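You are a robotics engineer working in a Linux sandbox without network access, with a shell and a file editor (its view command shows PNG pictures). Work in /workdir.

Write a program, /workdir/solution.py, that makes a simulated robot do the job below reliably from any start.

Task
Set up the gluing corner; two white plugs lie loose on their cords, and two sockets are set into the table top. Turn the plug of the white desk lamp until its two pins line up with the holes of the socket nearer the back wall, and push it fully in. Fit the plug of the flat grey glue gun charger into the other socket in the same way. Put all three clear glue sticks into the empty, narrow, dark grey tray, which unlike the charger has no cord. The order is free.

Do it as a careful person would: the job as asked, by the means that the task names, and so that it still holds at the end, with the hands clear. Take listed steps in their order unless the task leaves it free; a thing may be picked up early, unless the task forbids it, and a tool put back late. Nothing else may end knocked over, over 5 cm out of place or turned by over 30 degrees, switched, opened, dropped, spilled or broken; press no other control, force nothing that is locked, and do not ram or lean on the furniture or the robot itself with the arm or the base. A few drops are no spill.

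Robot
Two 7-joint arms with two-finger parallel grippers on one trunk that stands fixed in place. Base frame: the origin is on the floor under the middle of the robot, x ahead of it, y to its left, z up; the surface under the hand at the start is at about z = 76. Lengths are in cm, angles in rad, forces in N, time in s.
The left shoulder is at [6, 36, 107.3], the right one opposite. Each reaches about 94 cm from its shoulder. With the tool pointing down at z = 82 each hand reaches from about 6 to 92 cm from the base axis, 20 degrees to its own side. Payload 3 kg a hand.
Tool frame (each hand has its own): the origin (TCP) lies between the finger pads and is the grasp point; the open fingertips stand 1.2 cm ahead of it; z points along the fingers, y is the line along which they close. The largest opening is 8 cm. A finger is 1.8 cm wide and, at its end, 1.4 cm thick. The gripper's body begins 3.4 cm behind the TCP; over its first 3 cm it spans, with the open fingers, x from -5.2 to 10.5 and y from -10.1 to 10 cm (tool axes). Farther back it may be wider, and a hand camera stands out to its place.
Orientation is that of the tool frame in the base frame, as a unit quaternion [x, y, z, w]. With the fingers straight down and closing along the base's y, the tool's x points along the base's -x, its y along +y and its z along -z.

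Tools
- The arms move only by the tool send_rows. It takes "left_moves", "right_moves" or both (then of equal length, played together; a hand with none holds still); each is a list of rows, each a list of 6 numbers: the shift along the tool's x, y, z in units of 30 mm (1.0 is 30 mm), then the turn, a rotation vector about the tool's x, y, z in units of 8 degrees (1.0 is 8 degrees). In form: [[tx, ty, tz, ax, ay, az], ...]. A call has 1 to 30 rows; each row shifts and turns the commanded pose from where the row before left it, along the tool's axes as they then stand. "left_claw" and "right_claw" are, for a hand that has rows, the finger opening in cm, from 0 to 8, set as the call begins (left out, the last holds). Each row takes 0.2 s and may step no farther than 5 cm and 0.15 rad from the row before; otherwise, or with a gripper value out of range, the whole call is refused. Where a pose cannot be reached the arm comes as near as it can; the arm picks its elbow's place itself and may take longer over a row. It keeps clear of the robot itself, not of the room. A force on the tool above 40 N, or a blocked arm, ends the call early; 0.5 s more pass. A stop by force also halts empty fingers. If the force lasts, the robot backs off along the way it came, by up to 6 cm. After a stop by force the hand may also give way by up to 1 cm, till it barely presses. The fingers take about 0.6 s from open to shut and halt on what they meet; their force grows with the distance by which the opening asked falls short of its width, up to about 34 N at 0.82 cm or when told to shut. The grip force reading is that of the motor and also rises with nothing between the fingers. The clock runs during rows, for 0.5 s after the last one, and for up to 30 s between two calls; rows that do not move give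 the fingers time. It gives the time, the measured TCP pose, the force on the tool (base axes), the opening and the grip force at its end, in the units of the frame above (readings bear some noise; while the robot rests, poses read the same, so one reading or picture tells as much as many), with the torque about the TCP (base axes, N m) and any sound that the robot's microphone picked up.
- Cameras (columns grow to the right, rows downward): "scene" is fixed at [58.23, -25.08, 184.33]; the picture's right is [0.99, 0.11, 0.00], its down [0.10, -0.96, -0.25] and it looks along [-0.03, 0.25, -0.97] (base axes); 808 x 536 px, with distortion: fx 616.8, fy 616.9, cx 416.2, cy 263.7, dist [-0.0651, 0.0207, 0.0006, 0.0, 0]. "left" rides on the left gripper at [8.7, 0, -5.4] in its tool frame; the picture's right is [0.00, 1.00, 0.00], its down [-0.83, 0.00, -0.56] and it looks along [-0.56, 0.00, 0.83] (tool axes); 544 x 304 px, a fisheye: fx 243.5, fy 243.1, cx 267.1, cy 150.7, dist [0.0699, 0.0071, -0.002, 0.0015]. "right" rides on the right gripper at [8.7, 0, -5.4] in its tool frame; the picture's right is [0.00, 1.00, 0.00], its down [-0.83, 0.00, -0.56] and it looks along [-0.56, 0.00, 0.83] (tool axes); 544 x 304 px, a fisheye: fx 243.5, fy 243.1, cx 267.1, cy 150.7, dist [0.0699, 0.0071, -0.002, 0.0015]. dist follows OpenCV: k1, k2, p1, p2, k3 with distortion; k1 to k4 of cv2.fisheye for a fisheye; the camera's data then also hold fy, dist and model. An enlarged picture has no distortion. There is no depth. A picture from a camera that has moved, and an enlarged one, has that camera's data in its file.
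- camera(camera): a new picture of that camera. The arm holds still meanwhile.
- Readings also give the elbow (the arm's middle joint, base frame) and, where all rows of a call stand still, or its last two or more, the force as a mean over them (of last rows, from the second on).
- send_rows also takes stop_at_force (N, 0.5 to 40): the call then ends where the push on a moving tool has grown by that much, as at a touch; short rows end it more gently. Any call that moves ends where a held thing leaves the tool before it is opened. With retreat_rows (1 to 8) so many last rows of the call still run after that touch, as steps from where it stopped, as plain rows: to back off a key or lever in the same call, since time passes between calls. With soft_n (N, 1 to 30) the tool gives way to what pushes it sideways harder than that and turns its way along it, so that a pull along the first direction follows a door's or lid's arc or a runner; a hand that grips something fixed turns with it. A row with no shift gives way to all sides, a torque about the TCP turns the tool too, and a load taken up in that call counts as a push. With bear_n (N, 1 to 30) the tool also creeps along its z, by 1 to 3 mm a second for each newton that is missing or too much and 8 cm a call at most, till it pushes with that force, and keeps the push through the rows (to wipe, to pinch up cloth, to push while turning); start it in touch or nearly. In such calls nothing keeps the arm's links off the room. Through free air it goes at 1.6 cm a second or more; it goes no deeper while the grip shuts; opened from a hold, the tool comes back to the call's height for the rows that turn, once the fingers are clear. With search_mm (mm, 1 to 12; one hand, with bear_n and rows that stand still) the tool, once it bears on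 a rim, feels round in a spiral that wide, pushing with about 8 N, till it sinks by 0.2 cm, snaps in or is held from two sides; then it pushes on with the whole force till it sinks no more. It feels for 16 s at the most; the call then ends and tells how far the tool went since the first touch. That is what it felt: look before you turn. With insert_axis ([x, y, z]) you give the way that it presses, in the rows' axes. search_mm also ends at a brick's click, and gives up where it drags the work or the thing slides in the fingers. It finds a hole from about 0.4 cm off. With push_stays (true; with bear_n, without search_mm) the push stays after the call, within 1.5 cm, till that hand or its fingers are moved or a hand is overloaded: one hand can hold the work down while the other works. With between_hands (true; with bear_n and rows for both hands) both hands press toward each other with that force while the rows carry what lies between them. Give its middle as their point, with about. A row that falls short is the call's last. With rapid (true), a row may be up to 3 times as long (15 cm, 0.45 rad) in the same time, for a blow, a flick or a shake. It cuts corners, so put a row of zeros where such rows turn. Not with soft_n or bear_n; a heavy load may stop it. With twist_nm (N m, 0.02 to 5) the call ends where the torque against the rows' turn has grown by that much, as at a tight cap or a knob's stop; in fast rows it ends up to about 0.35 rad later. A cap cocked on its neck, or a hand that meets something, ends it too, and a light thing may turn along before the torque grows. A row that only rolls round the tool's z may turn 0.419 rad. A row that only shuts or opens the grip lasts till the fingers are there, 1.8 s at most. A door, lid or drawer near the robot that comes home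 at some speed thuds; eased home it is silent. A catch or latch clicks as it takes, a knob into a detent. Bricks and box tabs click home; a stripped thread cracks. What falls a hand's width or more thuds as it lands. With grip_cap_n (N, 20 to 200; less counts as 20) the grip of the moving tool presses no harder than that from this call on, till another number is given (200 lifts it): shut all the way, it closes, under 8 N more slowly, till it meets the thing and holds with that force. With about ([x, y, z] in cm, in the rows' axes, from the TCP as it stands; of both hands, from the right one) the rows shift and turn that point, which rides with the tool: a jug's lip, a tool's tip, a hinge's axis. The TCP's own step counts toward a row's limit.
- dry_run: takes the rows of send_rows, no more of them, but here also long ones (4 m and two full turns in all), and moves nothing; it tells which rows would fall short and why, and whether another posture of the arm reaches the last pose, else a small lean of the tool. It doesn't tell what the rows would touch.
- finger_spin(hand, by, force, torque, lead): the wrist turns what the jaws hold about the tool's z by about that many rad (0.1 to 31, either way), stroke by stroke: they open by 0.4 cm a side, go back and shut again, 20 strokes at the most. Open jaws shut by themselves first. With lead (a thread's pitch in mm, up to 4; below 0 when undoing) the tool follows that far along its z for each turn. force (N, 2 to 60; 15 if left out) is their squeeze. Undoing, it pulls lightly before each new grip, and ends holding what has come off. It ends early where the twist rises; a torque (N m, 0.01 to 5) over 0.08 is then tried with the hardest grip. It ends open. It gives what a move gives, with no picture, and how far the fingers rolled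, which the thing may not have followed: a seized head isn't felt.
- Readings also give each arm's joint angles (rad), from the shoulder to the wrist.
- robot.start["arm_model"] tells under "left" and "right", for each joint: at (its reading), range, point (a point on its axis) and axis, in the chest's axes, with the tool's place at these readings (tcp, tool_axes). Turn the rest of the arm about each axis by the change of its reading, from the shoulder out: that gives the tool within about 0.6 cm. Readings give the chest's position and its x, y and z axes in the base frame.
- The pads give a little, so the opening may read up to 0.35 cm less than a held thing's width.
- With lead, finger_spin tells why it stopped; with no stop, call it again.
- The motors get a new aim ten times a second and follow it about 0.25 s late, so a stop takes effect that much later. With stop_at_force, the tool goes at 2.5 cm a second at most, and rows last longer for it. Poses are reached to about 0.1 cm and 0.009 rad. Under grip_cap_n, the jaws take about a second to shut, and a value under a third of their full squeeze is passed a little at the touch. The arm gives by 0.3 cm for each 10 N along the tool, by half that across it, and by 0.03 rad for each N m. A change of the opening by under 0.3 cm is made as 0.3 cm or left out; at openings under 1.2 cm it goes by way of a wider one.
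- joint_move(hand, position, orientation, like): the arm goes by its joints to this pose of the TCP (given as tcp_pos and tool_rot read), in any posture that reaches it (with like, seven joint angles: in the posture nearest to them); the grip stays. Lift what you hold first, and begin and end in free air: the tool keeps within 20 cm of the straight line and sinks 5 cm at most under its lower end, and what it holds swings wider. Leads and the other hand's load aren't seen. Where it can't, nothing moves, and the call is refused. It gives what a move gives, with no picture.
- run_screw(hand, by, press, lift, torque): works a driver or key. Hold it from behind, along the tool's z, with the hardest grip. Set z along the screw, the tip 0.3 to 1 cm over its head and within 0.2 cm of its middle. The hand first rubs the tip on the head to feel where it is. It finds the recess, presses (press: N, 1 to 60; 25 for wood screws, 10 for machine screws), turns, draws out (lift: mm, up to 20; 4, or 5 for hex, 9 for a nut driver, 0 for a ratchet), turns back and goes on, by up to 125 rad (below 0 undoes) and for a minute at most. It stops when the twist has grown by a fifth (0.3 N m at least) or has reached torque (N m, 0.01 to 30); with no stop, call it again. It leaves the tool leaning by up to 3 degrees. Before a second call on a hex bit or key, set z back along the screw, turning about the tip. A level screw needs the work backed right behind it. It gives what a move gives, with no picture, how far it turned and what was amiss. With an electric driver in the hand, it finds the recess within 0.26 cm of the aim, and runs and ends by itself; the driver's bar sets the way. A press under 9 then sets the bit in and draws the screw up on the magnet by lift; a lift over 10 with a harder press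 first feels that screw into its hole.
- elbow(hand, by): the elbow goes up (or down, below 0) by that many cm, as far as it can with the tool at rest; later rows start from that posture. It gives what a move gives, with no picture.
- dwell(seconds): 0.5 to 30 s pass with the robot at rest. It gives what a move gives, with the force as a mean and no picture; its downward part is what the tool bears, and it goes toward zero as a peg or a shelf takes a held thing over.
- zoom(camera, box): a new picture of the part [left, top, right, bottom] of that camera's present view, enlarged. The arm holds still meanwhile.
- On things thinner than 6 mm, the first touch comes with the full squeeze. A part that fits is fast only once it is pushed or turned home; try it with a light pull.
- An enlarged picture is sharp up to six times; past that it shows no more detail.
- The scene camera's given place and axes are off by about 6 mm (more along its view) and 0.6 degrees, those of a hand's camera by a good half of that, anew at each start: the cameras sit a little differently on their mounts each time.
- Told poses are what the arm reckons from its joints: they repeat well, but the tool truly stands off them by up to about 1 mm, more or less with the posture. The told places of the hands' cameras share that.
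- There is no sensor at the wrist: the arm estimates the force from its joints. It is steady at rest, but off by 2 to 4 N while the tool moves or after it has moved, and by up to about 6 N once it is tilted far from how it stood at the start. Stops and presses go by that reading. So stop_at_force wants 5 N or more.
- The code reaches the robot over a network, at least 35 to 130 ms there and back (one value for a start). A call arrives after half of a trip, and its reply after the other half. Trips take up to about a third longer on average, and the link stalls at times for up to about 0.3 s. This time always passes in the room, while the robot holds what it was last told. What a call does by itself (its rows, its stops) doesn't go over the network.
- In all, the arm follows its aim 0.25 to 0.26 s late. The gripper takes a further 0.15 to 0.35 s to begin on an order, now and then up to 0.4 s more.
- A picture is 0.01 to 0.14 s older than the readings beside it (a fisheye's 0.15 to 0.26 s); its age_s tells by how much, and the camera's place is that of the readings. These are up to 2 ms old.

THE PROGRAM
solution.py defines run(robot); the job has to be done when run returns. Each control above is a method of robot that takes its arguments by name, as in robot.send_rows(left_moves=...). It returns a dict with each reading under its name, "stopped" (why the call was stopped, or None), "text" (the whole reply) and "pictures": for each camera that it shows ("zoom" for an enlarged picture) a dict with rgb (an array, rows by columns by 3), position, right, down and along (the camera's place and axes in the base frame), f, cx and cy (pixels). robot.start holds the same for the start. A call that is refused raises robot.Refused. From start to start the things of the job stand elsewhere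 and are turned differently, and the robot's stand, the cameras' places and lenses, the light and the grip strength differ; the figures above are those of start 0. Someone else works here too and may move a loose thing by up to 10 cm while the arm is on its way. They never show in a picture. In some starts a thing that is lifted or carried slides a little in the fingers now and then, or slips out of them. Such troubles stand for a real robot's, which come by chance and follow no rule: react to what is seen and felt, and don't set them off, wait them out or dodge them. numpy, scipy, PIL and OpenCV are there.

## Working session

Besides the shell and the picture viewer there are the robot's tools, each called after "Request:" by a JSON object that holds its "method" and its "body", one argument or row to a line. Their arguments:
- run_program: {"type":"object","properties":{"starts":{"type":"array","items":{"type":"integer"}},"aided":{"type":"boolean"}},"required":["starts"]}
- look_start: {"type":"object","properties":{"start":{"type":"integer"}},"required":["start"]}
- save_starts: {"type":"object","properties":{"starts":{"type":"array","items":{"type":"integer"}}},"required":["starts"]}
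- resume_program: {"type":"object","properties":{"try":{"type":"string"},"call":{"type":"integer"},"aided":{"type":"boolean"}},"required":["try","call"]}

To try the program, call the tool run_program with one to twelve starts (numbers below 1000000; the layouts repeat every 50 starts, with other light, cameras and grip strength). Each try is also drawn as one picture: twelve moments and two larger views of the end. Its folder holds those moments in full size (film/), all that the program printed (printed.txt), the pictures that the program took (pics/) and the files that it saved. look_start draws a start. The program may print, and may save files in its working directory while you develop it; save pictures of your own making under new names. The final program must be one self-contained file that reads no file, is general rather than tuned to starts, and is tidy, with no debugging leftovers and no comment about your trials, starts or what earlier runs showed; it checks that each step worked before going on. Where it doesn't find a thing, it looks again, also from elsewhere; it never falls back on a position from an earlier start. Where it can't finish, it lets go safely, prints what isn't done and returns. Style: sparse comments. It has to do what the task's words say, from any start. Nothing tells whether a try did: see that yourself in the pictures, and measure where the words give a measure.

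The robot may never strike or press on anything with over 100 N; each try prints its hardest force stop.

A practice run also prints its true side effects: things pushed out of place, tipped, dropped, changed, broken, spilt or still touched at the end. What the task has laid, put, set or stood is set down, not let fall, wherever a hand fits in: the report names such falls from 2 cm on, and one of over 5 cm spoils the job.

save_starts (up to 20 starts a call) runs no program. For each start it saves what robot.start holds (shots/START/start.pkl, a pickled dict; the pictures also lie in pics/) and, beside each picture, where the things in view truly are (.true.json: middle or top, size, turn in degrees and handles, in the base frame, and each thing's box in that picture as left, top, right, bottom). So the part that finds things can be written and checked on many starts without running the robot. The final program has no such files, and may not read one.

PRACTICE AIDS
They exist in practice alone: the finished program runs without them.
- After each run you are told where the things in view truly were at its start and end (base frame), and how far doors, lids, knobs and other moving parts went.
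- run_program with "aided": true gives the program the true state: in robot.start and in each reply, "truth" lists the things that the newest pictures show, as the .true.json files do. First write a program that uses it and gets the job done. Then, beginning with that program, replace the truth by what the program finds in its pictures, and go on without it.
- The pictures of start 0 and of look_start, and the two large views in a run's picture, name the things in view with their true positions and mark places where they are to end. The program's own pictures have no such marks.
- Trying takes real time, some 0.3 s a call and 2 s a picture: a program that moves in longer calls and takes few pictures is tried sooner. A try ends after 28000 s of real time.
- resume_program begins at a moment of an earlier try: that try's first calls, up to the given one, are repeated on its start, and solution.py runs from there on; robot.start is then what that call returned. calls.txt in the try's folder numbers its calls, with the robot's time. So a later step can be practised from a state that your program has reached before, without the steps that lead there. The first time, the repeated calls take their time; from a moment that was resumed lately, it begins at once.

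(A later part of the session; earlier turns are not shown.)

```bash
cd /workdir && ls && wc -l src/*.py
```

```text
dev
pics
runs
shots
solution.py
src
start0
    88 src/a_geom.py
    89 src/b_kin.py
   118 src/c_cam.py
   149 src/d_fit.py
   371 src/e_find.py
    64 src/f_cord.py
   199 src/g_robot.py
   281 src/h_plan.py
   199 src/i_scene.py
   504 src/j_job.py
  2062 total
```

```bash
cd /workdir && cat src/a_geom.py src/b_kin.py src/g_robot.py
```

```text
"""Gluing corner: plug in the lamp and the charger, and put the glue sticks into their tray."""

import collections
import copy
import functools
import itertools
import re

import cv2
import numpy as np
from scipy import ndimage, optimize
from scipy.spatial import cKDTree
from scipy.spatial.transform import Rotation

UP = np.array([0.0, 0.0, 1.0])
DOWN_TOOL = np.diag([1.0, -1.0, -1.0])
TABLE_Z = 76.0


# ---------------------------------------------------------------- geometry

def unit(a):
    a = np.asarray(a, float)
    return a / np.maximum(np.linalg.norm(a, axis=-1, keepdims=True), 1e-12)


def norm(a):
    return np.linalg.norm(a, axis=-1)


def dot(a, b):
    return (a * b).sum(-1)


def wrap(angle, period=2 * np.pi):
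    return (angle + period / 2) % period - period / 2


def heading(angle):
    return np.stack([np.cos(angle), np.sin(angle), 0 * angle], -1)


def bearing(v):
    return np.arctan2(v[..., 1], v[..., 0])


def rot(v):
    v = np.asarray(v, float)
    return Rotation.from_rotvec(v.reshape(-1, 3)).as_matrix().reshape(v.shape + (3,))


def rotvec(R):
    return Rotation.from_matrix(R.reshape(-1, 3, 3)).as_rotvec().reshape(R.shape[:-1])


def turned(R, v):
    return (R @ np.asarray(v, float)[..., None])[..., 0]


def inv(R):
    return np.swapaxes(R, -1, -2)


def yawed(angle):
    return rot(np.multiply.outer(angle, UP))


def tool_frame(azimuth, pitch=0.0):
    """Tool x points along azimuth; the fingers lean that way by pitch."""
    return yawed(azimuth) @ rot(np.multiply.outer(pitch, [0, -1.0, 0])) @ DOWN_TOOL


def swing_twist(R):
    """Splits a tool frame into its lean (a level rotation vector) and its azimuth."""
    z = R[..., 2]
    swing = unit(np.cross(-UP, z)) * np.arccos(np.clip(-z[..., 2], -1, 1))[..., None]
    return swing, bearing((rot(-swing) @ R)[..., 0])


def from_swing_twist(swing, azimuth):
    return rot(swing) @ yawed(azimuth) @ DOWN_TOOL


def box_distance(points, half):
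    d = np.abs(points) - half
    return norm(np.maximum(d, 0)) + np.minimum(d.max(-1), 0)


# ---------------------------------------------------------------- arm model

class Chain:
    """Kinematics of one arm, for whole batches of postures."""

    def __init__(self, model, chest):
        self.zero = np.array(model["at"])
        self.low, self.high = np.array(model["range"]).T
        self.points = np.array(model["point"]) + chest
        self.axes = unit(model["axis"])
        self.tcp = np.array(model["tcp"]) + chest
        self.frame = Rotation.from_matrix(np.array(model["tool_axes"]).T).as_matrix()
        self.shoulder = self.points[1]
        cross = np.cross(self.axes[:, None], np.eye(3)).transpose(0, 2, 1)
        self.cross, self.cross2 = cross, cross @ cross

    def forward(self, q):
        R, t = np.tile(np.eye(3), (len(q), 1, 1)), np.zeros((len(q), 3))
        sin, cos = np.sin(q - self.zero), np.cos(q - self.zero)
        points, axes = [], []
        for i in range(7):
            points.append(R @ self.points[i] + t)
            axes.append(R @ self.axes[i])
            R = R @ (np.eye(3) + sin[:, i, None, None] * self.cross[i]
                     + (1 - cos[:, i, None, None]) * self.cross2[i])
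            t = points[-1] - R @ self.points[i]
        return R @ self.tcp + t, R @ self.frame, np.stack(points, 1), np.stack(axes, 1)

    def track(self, q, p, R, rounds=3):
        """Least-change joint steps toward a pose, as the arm itself takes them."""
        low, high = self.low + 0.03, self.high - 0.03
        low[3] = 0.47
        for k in range(rounds + 1):
            now_p, now_R, points, axes = self.forward(q)
            slip = np.cross(now_R, R, axis=1).sum(2) / 2
            error = np.concatenate([(p - now_p) / 100, slip], 1)
            if k == rounds:
                return q, np.maximum(norm(p - now_p), 20 * norm(slip))
            J = inv(np.concatenate([np.cross(axes, now_p[:, None] - points) / 100, axes], 2))
            for _ in range(2):
                solved = np.linalg.solve(J @ inv(J) + 2e-5 * np.eye(6), error[..., None])
                step = (inv(J) @ solved)[..., 0]
                free = ((q > low) | (step > 0)) & ((q < high) | (step < 0))
                if free.all():
                    break
                J = J * free[:, None]
            step *= np.minimum(1, 0.25 / (np.abs(step).max(1, keepdims=True) + 1e-9))
            q = np.clip(q + step, low, high)

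    def overturn(self, wrist):
        """How far these angles of the last joint lie beyond its range."""
        return np.maximum(self.low[6] - wrist, wrist - self.high[6])

    def spare_reach(self, p, R):
        """How much farther the arm could stretch with the tool at this pose."""
        z = R[..., 2]
        d = self.shoulder - p + 20.7 * z
        along = dot(d, z)
        return 71.95 - np.hypot(along, norm(d - along[..., None] * z) - 8.8)

    def links(self, q):
        """Spheres (centres, radii) that cover the arm from the shoulder to the flange."""
        p, R, points, axes = self.forward(q)
        shoulder, upper, elbow, wrist = (points[:, i] for i in (1, 2, 3, 5))
        fore = axes[:, 4] * np.sign(dot(axes[:, 4], wrist - elbow))[:, None]
        side, z = axes[:, 5], R[..., 2]
        balls = [(shoulder + f * (upper - shoulder), 6.5) for f in (0.3, 0.55, 0.8)]
        balls += [(elbow + s * axes[:, 3], 6.2) for s in (-5, 0, 5)]
        balls += [(wrist - s * fore, 5.8) for s in (32, 27, 22)]
        balls += [(wrist - s * fore + 8 * side, r) for s, r in ((19, 3.6), (14, 3.4), (9, 3.8), (4, 4.4))]
        balls += [(wrist + s * side, 5.0) for s in (0, 4, 7.5)]
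        balls += [(p - s * z, 4.7) for s in (13, 16.5, 20.7, 24.5)]
        return np.stack([c for c, _ in balls], 1), np.array([r for _, r in balls])


def hand_spheres(gap):
    """Spheres (centres in the tool frame, radii) that cover the hand, its camera and fingers."""
    balls = [(x, y, z, 1.2) for y in (-9, -6.8, -4.5, -2.2, 0, 2.2, 4.5, 6.8, 9)
             for z, w in ((-4.7, 0.8), (-7.2, 1.0), (-9.5, 1.6)) for x in (-w, w)]
    balls += [(x, y, z, 0.6) for x in (-4.7, -3.2) for y in (-1.4, 0, 1.4) for z in (-5.0, -6.4, -7.8)]
    balls += [(9.1, 0, -6.7, 2.2), (6.3, 0, -8.3, 1.0), (-4.6, 4.6, -12.6, 2.8), (-4.6, -4.6, -12.6, 1.0)]
    body = len(balls)
    for s in (-1, 1):
        balls += [(x, s * (gap / 2 + y), z, 0.4) for x in (-0.5, 0.5) for y in (0.4, 1.0) for z in (0.8, 0)]
        balls += [(0, s * (gap / 2 + y), z, r) for y, z, r in ((1.2, -1.2, 0.95), (1.8, -2.5, 1.05))]
    balls = np.array(balls)
    return balls[:, :3], balls[:, 3], body


# ---------------------------------------------------------------- the robot

class Setback(Exception):
    """A step did not work out; the scene has to be looked at again."""


def waypoint(centre, frame):
    """A tool pose as six numbers: place, lean and azimuth."""
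    swing, azimuth = swing_twist(frame)
    return np.concatenate([centre, swing[..., :2], azimuth[..., None]], -1)


def waypoint_frame(point):
    return from_swing_twist(point[..., 3:] * [1, 1, 0], point[..., 5])


def near_turn(point, other):
    """The same waypoint, its azimuth counted within half a turn of another's."""
    return np.r_[point[:5], other[5] + wrap(point[5] - other[5])]


def step_count(a, b, shift, turn):
    return int(np.ceil(max(norm((b - a)[..., :3]).max() / shift, norm((b - a)[..., 3:]).max() / turn)))


class Rig:
    """Passes calls on to the robot and keeps its latest readings."""

    def __init__(self, robot):
        self.robot, self.state = robot, dict(robot.start)
        self.arms = [Arm(self, "right"), Arm(self, "left")]
        self.overhead = Camera(self, "scene")

    def call(self, name, **arguments):
        try:
            reply = getattr(self.robot, name)(**arguments)
        except self.robot.Refused as refusal:
            raise Setback(f"{name} was refused: {refusal}")
        if "clock" in reply:
            self.state = {key: value for key, value in self.state.items() if "mean" not in key}
            self.state.update(reply)
        note_call(name, arguments, reply)  # dbg
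        return reply


class Camera:
    """Takes pictures and corrects them for the way the camera really sits."""

    def __init__(self, rig, name):
        self.rig, self.name = rig, name
        self.shift, self.turn = np.zeros(3), np.zeros(3)
        self.wide = View(rig.state["pictures"][name])

    def present(self):
        return self.wide.corrected(self.shift, self.turn)

    def picture(self):
        self.wide = View(self.rig.call("camera", camera=self.name)["pictures"][self.name])
        return self.present()

    def enlarge(self, low, high):
        size = self.wide.size
        extent = np.minimum(high - low, size)
        low = np.clip(low, 0, size - extent)
        box = [int(value) for value in (*low, *(low + extent))]
        reply = self.rig.call("zoom", camera=self.name, box=box)
        return View(reply["pictures"]["zoom"]).corrected(self.shift, self.turn)

    def zoom(self, point, radius):
        view = self.present()
        middle = view.project(point)
        if not view.shows(point, -20):
            raise Setback(f"the {self.name} camera does not see the place")
        half = max(radius / norm(point - view.position) * view.focal[0] * 1.1, 45)
        half = half * np.array([1.5 if self.name == "scene" else 1, 1])
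        return self.enlarge(middle - half, middle + half)

    def tiles(self, points, detail):
        """A plain picture, and enlarged ones that cover these points with pixels of about that size."""
        view = self.picture()
        px = view.project(points[view.shows(points, 0)])
        if not len(px):
            return [view]
        side = min(1, detail / view.pixel(points.mean(0))) * view.size
        low, high = px.min(0) - 4, px.max(0) + 4
        counts = np.ceil((high - low) / side).astype(int)
        side = (high - low) / counts
        corners = [low + side * at for at in np.ndindex(*counts)]
        return [view] + [self.enlarge(corner - 5, corner + side + 5) for corner in corners
                         if ((px > corner) & (px < corner + side)).all(1).any()]


class HandCamera(Camera):
    def __init__(self, arm):
        super().__init__(arm.rig, arm.name)
        self.arm, self.calibrated = arm, False
        self.place, self.axes = arm.pose.local(self.wide.position), self.wide.axes @ arm.pose.frame

    def present(self):
        tool = self.arm.pose
        self.wide.position, self.wide.axes = tool.world(self.place), self.axes @ tool.frame.T
        return super().present()

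    def calibrate(self):
        """Finds the camera's mounting error from the edges of the finger pads."""
        if self.calibrated:
            return
        tool, gap = self.arm.pose, self.arm.gap
        view = self.zoom(tool.centre, gap / 2 + 1.8)
        edge_map = EdgeMap(view, tool.centre, gap / 2 + 2.3)
        ends = np.concatenate([(PAD_EDGES + [0, gap / 2, 0]) * [1, side, 1] for side in (-1, 1)])
        share = np.linspace(0.1, 0.9, 6)[:, None, None]
        points = tool.world(ends[:, 0] + share * (ends[:, 1] - ends[:, 0])).reshape(-1, 3)
        tangents = np.tile(unit(ends[:, 1] - ends[:, 0]) @ tool.frame.T, (6, 1))

        def score(x, slack):
            shift, turn = x[:, None, :3] @ view.axes, rot(x[:, 3:] @ view.axes)
            seen_at = (points - view.position - shift) @ turn + view.position
            doubt = norm(x[:, :3] / 0.35) ** 2 + norm(x[:, 3:] / 0.005) ** 2
            return edge_map.support(seen_at, tangents, slack).mean(1) - 0.002 * doubt

        x = np.zeros((5, 6))
        for slack, spread in ((0.2, 0.3), (0.08, 0.1), (0, 0.04)):
            x, values = climb(lambda x: score(x, slack), x, [spread] * 3 + [0.003] * 3, 9, 100)
        note("calibrate", self.name, x[0, :3], np.degrees(x[0, 3:]), values[0])  # dbg
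        if values[0] > 0.4:
            self.shift, self.turn, self.calibrated = x[0, :3], x[0, 3:], True


class Arm:
    def __init__(self, rig, name):
        self.rig, self.name = rig, name
        self.side = 1 if name == "left" else -1
        self.chain = Chain(rig.state["arm_model"][name], np.array(rig.state["chest position"]))
        self.camera = HandCamera(self)

    def reading(self, key):
        return np.array(self.rig.state[f"{self.name}_{key}"], float)

    @property
    def pose(self):
        return Pose(self.reading("tcp_pos"), Rotation.from_quat(self.reading("tool_rot")).as_matrix())

    @property
    def point(self):
        return waypoint(self.pose.centre, self.pose.frame)

    @property
    def joints(self):
        return self.reading("joint angles")

    @property
    def gap(self):
        return float(self.reading("finger_gap"))

    @property
    def force(self):
        return self.reading("mean force" if f"{self.name}_mean force" in self.rig.state else "ft_force")

    def send(self, rows, claw=None, **options):
        options[f"{self.name}_moves"] = np.asarray(rows, float).tolist()
        if claw is not None:
            options[f"{self.name}_claw"] = float(claw)
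        return self.rig.call("send_rows", **options)

    def grip(self, claw):
        self.send(np.zeros((1, 6)), claw)

    def follow(self, path, claw=None, pace=1.0, **options):
        """Moves through waypoints, the first of which is the present pose; True if nothing stopped it."""
        points = [path[0]]
        for a, b in zip(path[:-1], path[1:]):
            if norm(b - a) > 1e-4:
                points += list(np.linspace(a, b, step_count(a, b, 4 * pace, 0.13 * pace) + 1)[1:])
        points = np.array(points + points[-1:] * (len(points) == 1))
        frames = waypoint_frame(points[:31])
        rows = np.concatenate([turned(inv(frames[:-1]), np.diff(points[:31, :3], axis=0)) / 3,
                               np.degrees(rotvec(inv(frames[:-1]) @ frames[1:])) / 8], 1)
        reply = self.send(rows, claw, **options)
        if reply["stopped"]:
            return False
        short = re.search(r"out of reach.*?row (\d+)", reply["text"])
        rest = points[int(short[1]) if short else len(rows):].copy()
        if short:
            rest[0] = near_turn(self.point, rest[0])
        return len(rest) == 1 or self.follow(rest, claw, pace, **options)

    def go(self, centre, frame=None, claw=None, pace=1.0, **options):
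        """A short, straight move."""
        goal = waypoint(np.asarray(centre, float), self.pose.frame if frame is None else frame)
        return self.follow([self.point, near_turn(goal, self.point)], claw, pace, **options)

    def nudge(self, shift, **options):
        """Shifts the commanded pose, which under load is not the measured one, and rests there."""
        count = int(norm(shift) / 0.3) + 1
        row = np.r_[shift @ self.pose.frame / 3 / count, 0, 0, 0]
        return self.send([row] * count + [np.zeros(6)] * 2, **options)
```

```bash
cd /workdir && cat src/j_job.py
```

```text
# ---------------------------------------------------------------- the job

SEATED = np.array([0, 0, PLUG_HALF[2]])
PIN_LENGTH = 1.85
PIN_ENDS = np.array([0, 0, -2.875])
AT_EDGE = np.array([-4.75, 0, -0.45])
STICK_COUNT = 3


def tool_error(arm, target):
    return norm(arm.pose.centre - target.centre), norm(rotvec(arm.pose.frame.T @ target.frame))


def squared(plug):
    """The plug without a roll that is too small to be measured."""
    x = plug.frame[:, 0]
    roll = np.clip(np.arcsin(x[2]), -0.12, 0.12)
    return Pose(plug.centre, rot(unit(np.cross(UP, x)) * roll) @ plug.frame, plug.score)


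class Load:
    """A thing in a hand: its pose in the tool frame, and where it was picked up."""

    def __init__(self, plan, held, blocks):
        self.arm, self.handling, self.held, self.blocks = plan.arm, plan.handling, held, blocks
        self.origin, self.wrist = self.pose, self.arm.joints[6]

    @property
    def pose(self):
        return self.arm.pose.carrying(self.held)

    def tool_at(self, pose):
        return pose.carrying(self.held.inverse())

    def route(self, goals):
        goal, path = plan_carry(self.arm, self.blocks, self.handling, self.held.inverse(), goals)
        if not goal:
            raise Setback("the thing cannot be carried there in this grasp")
        return goal, path

    def carry(self, path, height, shift=0.0):
        """Follows a planned path, but ends above its goal."""
        path = path.copy()
        path[-1, :3] += height * UP + shift
        path[-2, :2], path[-2, 2] = path[-1, :2], max(path[-2:, 2])
        if not self.arm.follow(path, pace=0.6):
            raise Setback("the thing slipped or was held back")


class Job:
    def __init__(self, robot):
        self.rig = Rig(robot)
        self.scene = self.load = None
        self.stowed, self.failures = 0, collections.Counter()

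    # -- getting about

    def travel(self, arm, target, claw=None, without=()):
        gap = arm.gap if claw is None else claw
        costs, _, paths = plan_travel(arm, self.scene.blocks(*without), waypoint(target.centre, target.frame)[None], gap)
        note("travel", arm.name, target.centre, costs[0])  # dbg
        if costs[0] >= BLOCKED:
            raise Setback("there is no clear way for the arm")
        if not arm.follow(paths[0], claw):
            raise Setback("the arm met something on its way")

    def park(self, arm):
        """Takes an arm to a place where it hides little from the overhead camera."""
        spots = [(40, 48, 106), (30, 56, 106), (42, 34, 108), (24, 62, 104), (48, 58, 108), (32, 40, 108)]
        targets = np.array([(x, arm.side * y, z, 0, 0, np.pi + arm.side * 0.26) for x, y, z in spots])
        costs, joints, paths = plan_travel(arm, self.scene.blocks(), targets, arm.gap)
        centres, radii = arm.chain.links(joints)
        centres = np.concatenate([centres, targets[:, None, :3] + 6 * UP], 1)
        eye = self.rig.overhead.wide.position
        rays = unit(self.scene.area() - eye)
        offside = norm(np.cross((centres - eye)[:, :, None], rays))
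        hidden = (offside < np.r_[radii + 1, 11][:, None]).any(1).mean(1)
        best = (costs + 60 * hidden + 0.1 * np.arange(len(spots))).argmin()
        if costs[best] > 5 or hidden[best] > 0.02: note("park", arm.name, best, costs, hidden)  # dbg
        if norm(targets[best, :3] - arm.pose.centre) > 1.5:
            arm.follow(paths[best])

    def settle(self, arm, target):
        for _ in range(2):
            if norm(arm.pose.centre - target.centre) > 0.08 or tool_error(arm, target)[1] > 0.015:
                arm.go(target.centre, target.frame, pace=0.5)

    # -- looking

    def find_table(self):
        camera = self.rig.overhead
        for attempt in range(3):
            for guess in table_candidates([camera.picture()])[:1 + attempt]:
                view = camera.zoom(guess.world([-SOCKET_SPACING / 2, 0, 0]), 17)
                far, near = (fit_socket(view, socket, 1.2) for socket in Scene(guess).sockets.values())
                note("table", guess.score, far.score, near.score)  # dbg
                if min(far.score, near.score) > 0.25 and far.score + near.score > 0.85:
                    self.scene = Scene(Pose(far.centre, yawed(bearing(far.centre - near.centre))))
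                    return
            for arm in self.rig.arms:
                arm.go([38 - 4 * attempt, arm.side * (46 + 8 * attempt), 108])
        raise Setback("the sockets cannot be seen")

    def measure_sockets(self):
        """Places the sockets by the hand camera, and corrects the overhead camera by them."""
        arm, scene = self.rig.arms[0], self.scene
        middle = scene.table.world([-SOCKET_SPACING / 2, 0, 0])
        out = bearing(middle - arm.chain.shoulder)
        self.travel(arm, Pose(middle - 9 * heading(out) + 18 * UP, tool_frame(out + np.pi, -0.35)), 6.0)
        arm.camera.calibrate()
        found = [fit_socket(arm.camera.zoom(socket.centre, 8), socket, 3.0) for socket in scene.sockets.values()]
        note("sockets", [s.score for s in found])  # dbg
        check("socket", found[0].centre), check("socket", found[1].centre)  # dbg
        if min(socket.score for socket in found) < 0.3:
            return
        camera = self.rig.overhead
        seen = camera.present().project([socket.centre for socket in scene.sockets.values()])
        real = np.array([socket.centre for socket in found])
        scale = np.array([0.6, 0.6, 1.0, 0.01, 0.01, 0.01])

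        def misfit(x):
            view = camera.wide.corrected(*np.split(x * scale, 2))
            return np.r_[(view.project(real) - seen).ravel() * view.pixel(middle) / 0.1, x]

        camera.shift, camera.turn = np.split(optimize.least_squares(misfit, np.zeros(6)).x * scale, 2)
        frame = yawed(bearing(real[0] - real[1]))
        scene.place(Pose(real.mean(0) + frame[:, 0] * SOCKET_SPACING / 2, frame))

    def survey(self):
        for arm in self.rig.arms:
            self.park(arm)
        camera = self.rig.overhead
        views = Survey(camera, camera.tiles(self.scene.area(), 0.08))
        self.scene.read_furniture(views)
        self.scene.read_plugs(views)
        for name, plug in self.scene.plugs.items(): check(name + " plug", plug.world([0, 0, -0.925]), plug.frame)  # dbg
        if self.stowed < STICK_COUNT:
            self.scene.read_sticks(views)
        dump("survey", views=list(views), scene=self.scene)  # dbg

    def look_at_plug(self, arm, plug):
        arm.camera.calibrate()
        view = arm.camera.zoom(plug.centre, 6)
        dump("plug", view=view, plug=plug, scene=self.scene)  # dbg
        found = fit_plug(view, plug.centre, 1.6, self.scene.floor)
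        note("plug seen", found.centre - plug.centre, found.score, np.degrees(found.tilt))  # dbg
        check("plug", found.world([0, 0, -0.925]), found.frame)  # dbg
        if found.score < 0.3:
            self.scene.mirages.append(plug.centre)
            raise Setback("the plug is not where it was")
        return squared(found)

    def look_at_held_plug(self):
        arm, held = self.load.arm, self.load.held
        if not 3.1 < arm.gap < 3.9:
            raise Setback("the plug is not squarely in the fingers")
        view = arm.camera.zoom(self.load.pose.centre, 3.8)
        floor = float(self.scene.floor(self.load.pose.centre)) + 0.1
        dump("held", view=view, tool=arm.pose, held=held, floor=floor, gap=arm.gap)  # dbg
        self.load.held = fit_held_plug(view, arm.pose, held, floor)
        note("held", self.load.held.centre, "was", held.centre, np.degrees(rotvec(self.load.held.frame @ held.frame.T)), self.load.held.score)  # dbg
        check("plug", self.load.pose.world([0, 0, -0.925]), self.load.pose.frame)  # dbg

    def look_at_stick(self, arm, stick):
        arm.camera.calibrate()
        views = Survey(None, [arm.camera.zoom(stick.centre, 10)])
        dump("stick", view=views[0], stick=stick, scene=self.scene)  # dbg
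        top = TopView(views, stick.centre, 0.0, (-11, 11), (-11, 11), 0.1)
        found = [other for other in self.scene.sticks_in(top, views, 3) if segment_gap(other, stick) < 2]
        if not found:
            self.scene.mirages.append(stick.centre)
            raise Setback("the glue stick is not where it was")
        check("stick", found[0].centre, found[0].frame)  # dbg
        return found[0]

    # -- handling

    def take(self, thing, choose, look, without=()):
        """Goes over a thing, looks at it again and grasps it; returns the plan."""
        looked = False
        for _ in range(4):
            plan = choose(thing)
            if plan is None:
                raise Setback("no grasp was found")
            arm, tool = plan.arm, thing.carrying(plan.grasp)
            tool.frame = yawed(plan.skew) @ tool.frame
            note("plan", arm.name, plan.cost, "grasp", plan.grasp.centre, np.degrees(np.arcsin(plan.grasp.frame[2, 0])), "skew", np.degrees(plan.skew), "goal", self.scene.table.local(plan.goal.centre), "turn", np.degrees(plan.goal.turn))  # dbg
            shift, turn = tool_error(arm, tool.raised(HOVER))
            if looked and shift < 3 and turn < 0.5:
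                break
            for other in self.rig.arms:
                if other is not arm and other.pose.centre[2] < TABLE_Z + 27:
                    self.park(other)
            self.travel(arm, tool.raised(HOVER), plan.handling.opening, without)
            thing, looked = look(arm, thing), True
        else:
            raise Setback("the thing keeps moving")
        arm.go(tool.centre + 3 * UP, tool.frame, plan.handling.opening)
        reached = arm.go(tool.centre, tool.frame, pace=0.4, stop_at_force=12)
        if not reached and arm.pose.centre[2] > tool.centre[2] + 0.5:
            raise Setback("the fingers came down on something")
        arm.grip(0)
        self.load = Load(plan, arm.pose.inverse().carrying(tool.carrying(plan.grasp.inverse())),
                         self.scene.blocks(*without))
        return plan

    def let_go(self):
        load, self.load = self.load, None
        load.arm.grip(load.handling.release)
        load.arm.go(load.arm.pose.centre + HOVER * UP, pace=0.5)

    def set_down(self, goals):
        """Leaves the thing in hand on the table, at the best of some places."""
        _, path = self.load.route(goals)
        self.load.carry(path, 0.8)
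        self.load.arm.go(path[-1, :3], pace=0.3, stop_at_force=10)
        self.let_go()

    def recover(self):
        """Puts back what a hand still holds, and lifts the hands off the table."""
        load = self.load
        if load and load.arm.gap > 0.25:
            arm = load.arm
            if norm(load.pose.centre - load.origin.centre) > 0.5:
                back = min(goals_at(load.pose, load.origin), key=lambda goal: abs(arm.joints[6] - load.wrist - goal.turn))
                try:
                    return self.set_down([back])
                except Setback:
                    arm.go(arm.pose.centre + (load.origin.centre - load.pose.centre)[2] * UP, pace=0.3, stop_at_force=10)
            self.let_go()
        self.load = None
        for arm in self.rig.arms:
            if arm.pose.centre[2] < TABLE_Z + 8:
                arm.go(arm.pose.centre + HOVER * UP, pace=0.5)

    # -- plugs

    def plug_goals(self, name, plug):
        """The plug's seats in its socket, and the places at the plate's edge where it can be pivoted."""
        scene, goals = self.scene, []
        socket = scene.sockets[name]
        outward, across, _ = socket.frame.T
        for quarter in (np.pi / 2, -np.pi / 2):
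            seated = Pose(socket.world(SEATED), socket.frame @ yawed(quarter))
            for seat in goals_at(plug, seated, 0.4 * scene.drag(name, seated)):
                seat.cost += 2.5 * max(abs(scene.winding(name, plug, seat)) - 1.9, 0) ** 2
                goals.append(seat)
                for facing, pitch in itertools.product((outward, -outward), (0.25, 0.52)):
                    frame = rot(-across * pitch) @ seated.frame
                    edge = Pose(socket.world(AT_EDGE) - frame @ PIN_ENDS, frame)
                    goals.append(Goal(edge, seat.cost + 2.5, seat.turn, seat, facing))
        return goals

    def handier_goals(self, arm, blocks, name, plug):
        """Places near a plug where it can be grasped squarely, even if its cord draws it part of the way back."""
        shifts = [np.zeros(3)] + [far * heading(way) for far in (3, 6, 9) for way in np.arange(8) * np.pi / 4]
        moves = sorted(itertools.product(shifts, np.radians(np.arange(-90, 91, 30))),
                       key=lambda move: norm(move[0]) + 4 * abs(move[1]))
        goals = []
        for shift, turn in moves:
            poses = [Pose(plug.centre + share * shift, yawed(share * turn) @ plug.frame) for share in (0.55, 1)]
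            if self.scene.drag(name, poses[1]) > 1 or not self.scene.vacant(blocks, poses[1].centre, 3.0):
                continue
            costs = []
            for pose in poses:
                if sum(costs) < BLOCKED:
                    costs.append(pairings(arm, blocks, PLUG, pose, self.plug_goals(name, pose))[2].min(initial=np.inf))
            if sum(costs) < BLOCKED:
                goals.append(Goal(poses[1], np.mean(costs) + 0.3 * norm(shift) + abs(turn) + 8, turn))
                if len(goals) == 24:
                    break
        return goals

    def plan_plug(self, blocks, name, plug):
        arms = self.rig.arms[:1]
        plan = plan_move(arms, blocks, PLUG, plug, self.plug_goals(name, plug), np.radians([0, -11, 11, -22, 22]))
        if plan and plan.cost < 22:
            return plan
        goals = self.handier_goals(arms[0], blocks, name, plug)
        return goals and plan_move(arms, blocks, PLUG_CORNERS, plug, goals, limit=plan.cost if plan else BLOCKED) or plan

    def connect(self, name):
        """Takes a plug to its socket and pushes it home."""
        scene, own = self.scene, (name + " plug",)
        blocks = scene.blocks(*own)
        plan = self.take(squared(scene.plugs[name]), lambda plug: self.plan_plug(blocks, name, plug),
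                         self.look_at_plug, own)
        arm, load = plan.arm, self.load
        if plan.handling is PLUG_CORNERS:
            return self.set_down([plan.goal])
        self.look_at_held_plug()
        if norm(load.held.centre) > 2.2:
            raise Setback("the fingers hold the plug too near its edge")
        arm.go(arm.pose.centre + 2.5 * UP, pace=0.5)
        for _ in range(5):
            self.look_at_held_plug()
            goal, path = load.route(self.plug_goals(name, load.pose))
            scene.windings[name] = scene.winding(name, load.pose, goal)
            note("winding", np.degrees(scene.windings[name]), "pivot" if goal.seat else "seat", "drag", scene.drag(name, goal))  # dbg
            if goal.seat:
                self.pivot(scene.sockets[name], goal, path)
                continue
            seat = self.align(scene.sockets[name], goal, path)
            snapped, depth = self.insert(seat)
            if snapped or depth > 0.5:
                self.let_go()
                scene.plugs[name] = seat.raised(0 if snapped else PIN_LENGTH - depth)
                if not snapped:
                    self.press(arm, name, seat)
                scene.plugs[name] = seat
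                scene.seated.add(name)
                return
            arm.go(arm.pose.centre + 3 * UP, pace=0.3)
        raise Setback("the pins do not find the holes")

    def pivot(self, socket, goal, path):
        """Turns the plug in the fingers: the plate's edge holds its pins back while the hand moves over them."""
        load, arm = self.load, self.load.arm
        load.carry(path, 2)
        self.look_at_held_plug()
        grasp = load.held.inverse()
        start, upright = goal.carrying(grasp), goal.seat.frame
        frames, costs = lean_costs(arm, load.blocks, goal.seat.world([grasp.centre]), goal.facing)
        end = frames[costs.argmin()]
        arm.go(start.centre, start.frame, pace=0.3)
        arm.nudge(np.zeros(3)); rest = arm.force  # dbg
        shares = np.linspace(0, 1, 7)[:, None]
        plugs = rot(shares * rotvec(upright @ goal.frame.T)) @ goal.frame
        pins = goal.world(PIN_ENDS) + np.minimum(3 * shares, 1) * 0.7 * socket.frame[:, 0]
        path = waypoint(pins + plugs @ (grasp.centre - PIN_ENDS),
                        rot(shares * rotvec(end @ start.frame.T)) @ start.frame)
        path = np.concatenate([[arm.point], path])
        path[:, 5] = np.unwrap(path[:, 5])
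        arm.follow(path, pace=0.3)
        arm.nudge(np.zeros(3)); note("pivoted", arm.force - rest, arm.pose.centre - path[-1, :3], "lean", np.degrees(np.arcsin([start.frame[2, 0], end[2, 0]])))  # dbg
        load.held = arm.pose.inverse().carrying(Pose(arm.pose.centre - upright @ grasp.centre, upright))
        arm.go(arm.pose.centre - 1.0 * socket.frame[:, 0], pace=0.3)
        arm.go(arm.pose.centre + 3 * UP, pace=0.5)

    def align(self, socket, seat, path):
        """Brings the pins just over the holes, as the hand camera sees both; returns the seat."""
        load, arm = self.load, self.load.arm
        lens = load.tool_at(seat).world(arm.camera.place) - seat.centre
        ahead, lift = unit(lens * [1, 1, 0]), 5.0
        shadow = max(dot(lens, ahead) + (2 - dot(lens, ahead)) * (lens[2] + lift + 1.2) / (lens[2] + z) for z in (-1.2, 1.2))
        load.carry(path, lift, -ahead * np.clip(shadow + 2.7, 0, 5))
        view = arm.camera.zoom(socket.centre, 5.5)
        dump("socket", view=view, socket=socket)  # dbg
        found = fit_socket(view, socket, 0.8)
        note("socket seen", found.centre - socket.centre, np.degrees(rotvec(found.frame @ socket.frame.T))[2], found.score)  # dbg
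        check("socket", found.centre)  # dbg
        if found.score > 0.3:
            seat = Pose(found.world(SEATED), seat.frame)
        for height in (1.5, 0.5):
            self.look_at_held_plug()
            target = load.tool_at(seat).raised(PIN_LENGTH + height)
            arm.go(target.centre, target.frame, pace=0.4)
        self.settle(arm, target)
        return seat

    def push(self, arm, rest, limit):
        """Pushes down up to a force, giving way sideways, and eases off again; True if something snapped in."""
        snapped = False
        for _ in range(14):
            push = arm.force - rest
            if snapped or push[2] > limit:
                break
            reply = arm.nudge(np.clip(push / 40, -0.25, 0.25) * [1, 1, 0] - UP * np.clip((36 - push[2]) / 30, 0.1, 0.4))
            snapped = "snap" in reply["text"]
            note("push", arm.pose.centre[2], arm.force - rest, snapped)  # dbg
        for _ in range(6):
            push = arm.force - rest
            if norm(push) < 6:
                break
            arm.nudge(np.clip(push / [40, 40, 25], -0.8, 0.8))
        return snapped

    def insert(self, seat):
        """Feels the pins into the holes and pushes; returns whether the plug snapped in, and how deep it is."""
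        load, arm = self.load, self.load.arm
        depth = lambda: seat.centre[2] + PIN_LENGTH - load.pose.centre[2]
        arm.nudge(np.zeros(3))
        rest = arm.force
        arm.go(arm.pose.centre - 1.5 * UP, pace=0.1, stop_at_force=10)
        note("touch", depth(), arm.force - rest)  # dbg
        snapped = False
        if depth() < 0.45:
            reply = arm.send(np.zeros((2, 6)), bear_n=12, search_mm=5, insert_axis=(-UP @ arm.pose.frame).tolist())
            snapped = "snap" in reply["text"]
            note("search", depth(), arm.force - rest)  # dbg
        straight = abs(load.held.inverse().centre[1]) < 0.9
        snapped = self.push(arm, rest, 0 if snapped or depth() < 0.35 else 33 if straight else 14) or snapped
        self.look_at_held_plug()
        note("end", depth(), arm.force - rest, snapped)  # dbg
        return snapped, depth()

    def press(self, arm, name, seat):
        """Pushes a plug that stands in its holes home with the shut fingertips."""
        own, top = (name + " plug",), seat.world(SEATED)
        tool, tip = plan_press(arm, self.scene.blocks(*own), top)
        if not tool:
            raise Setback("the top of the plug is out of reach")
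        note("press lean", np.degrees(tool.tilt) - 180)  # dbg
        self.travel(arm, tool.raised(4), 0.0)
        arm.camera.zoom(top, 4); check("plug", top)  # dbg
        self.settle(arm, tool.raised(PIN_LENGTH + 0.3))
        arm.nudge(np.zeros(3))
        rest = arm.force
        arm.go(tool.centre, pace=0.1, stop_at_force=10)
        note("press touch", arm.pose.world(tip) - top, arm.force - rest)  # dbg
        snapped = self.push(arm, rest, 33)
        proud = arm.pose.world(tip)[2] - top[2]
        note("pressed", arm.pose.world(tip) - top, snapped)  # dbg
        arm.go(arm.pose.centre + HOVER * UP, pace=0.5)
        arm.camera.zoom(top, 4); check("plug", top)  # dbg
        if not snapped and proud > 0.2:
            raise Setback("the plug does not go fully in")

    # -- glue sticks

    def tray_goals(self, stick):
        tray = self.scene.tray
        local = [0, (-0.7, 0.7, 0)[self.stowed % 3], -0.3 + 0.75 * (self.stowed > 0)]
        return [goal for turn in (0, np.pi) for goal in goals_at(stick, Pose(tray.world(local), tray.frame @ yawed(turn)))]

    def stow(self, stick):
        scene = self.scene
        blocks = scene.blocks("tray")
        choose = lambda stick: plan_move(self.rig.arms, blocks, STICK, stick, self.tray_goals(stick))
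        arm = self.take(stick, choose, self.look_at_stick, ("tray",)).arm
        load = self.load
        if not 0.25 < arm.gap < 1.0:
            raise Setback("the glue stick is not in the fingers")
        load.held.centre[1] = 0
        goal, path = load.route(self.tray_goals(load.pose))
        load.carry(path, 3.5)
        view = arm.camera.zoom(scene.tray.centre, 11)
        dump("tray", view=view, tray=scene.tray, tool=arm.pose, held=load.held, scene=scene)  # dbg
        tray = fit_rims(view, scene.tray, TRAY_RIMS, 1.5)
        note("tray", tray.centre - scene.tray.centre, tray.score, arm.gap)  # dbg
        check("tray", tray.centre, tray.frame)  # dbg
        check("stick", load.pose.centre, load.pose.frame)  # dbg
        target = load.tool_at(tray.carrying(scene.tray.inverse().carrying(goal)))
        scene.tray = tray
        self.settle(arm, target.raised(2.5))
        arm.go(target.centre, target.frame, pace=0.3, stop_at_force=10)
        self.let_go()
        dump("stowed", view=arm.camera.zoom(scene.tray.centre, 9), tray=tray, tool=arm.pose)  # dbg
        self.stowed += 1

    def stow_sticks(self):
        for stick in self.scene.sticks[:STICK_COUNT - self.stowed]:
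            self.stow(stick)

    # -- the whole job

    def hindrance(self, name):
        """How much the other plug and its cord are in this one's way."""
        scene = self.scene
        points = [point for other in scene.plugs if other != name and other not in scene.seated
                  for point in (scene.plugs[other].centre, *scene.cords[other])]
        gaps = [norm((np.array(points) - place.centre)[:, :2]).min() if points else np.inf
                for place in (scene.sockets[name], scene.plugs[name])]
        return 0.8 * (gaps[0] < 3.5) + 0.5 * (gaps[1] < 3.5)

    def steps(self):
        """What can be done next, each with its rank and name."""
        scene = self.scene
        if self.stowed < STICK_COUNT and scene.sticks and scene.tray:
            yield 0.0, "sticks", self.stow_sticks
        for k, name in enumerate(PLUGS):
            if name in scene.plugs and name not in scene.seated:
                yield 0.1 + 0.1 * k + self.hindrance(name), name, functools.partial(self.connect, name)

    def undone(self):
        left = [f"the {name}'s plug is not in its socket" for name in PLUGS if name not in self.scene.seated]
        return left + ["not all glue sticks are in the tray"] * (self.stowed < STICK_COUNT)

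    def work(self):
        self.find_table()
        self.measure_sockets()
        self.survey()
        for _ in range(14):
            steps = [(rank + 0.6 * self.failures[name], name, act) for rank, name, act in self.steps()
                     if self.failures[name] < 3]
            if not steps:
                break
            _, name, act = min(steps)
            note("STEP", name)  # dbg
            try:
                act()
            except Setback as setback:
                print(f"Setback ({name}): {setback}")
                note("SETBACK", setback)  # dbg
                self.failures[name] += 1
                self.recover()
            self.survey()
        dump("final", view=self.rig.overhead.zoom(self.scene.tray.centre, 8), tray=self.scene.tray)  # dbg
        for line in self.undone():
            print("Not done:", line)


def run(robot):
    Job(robot).work()
```

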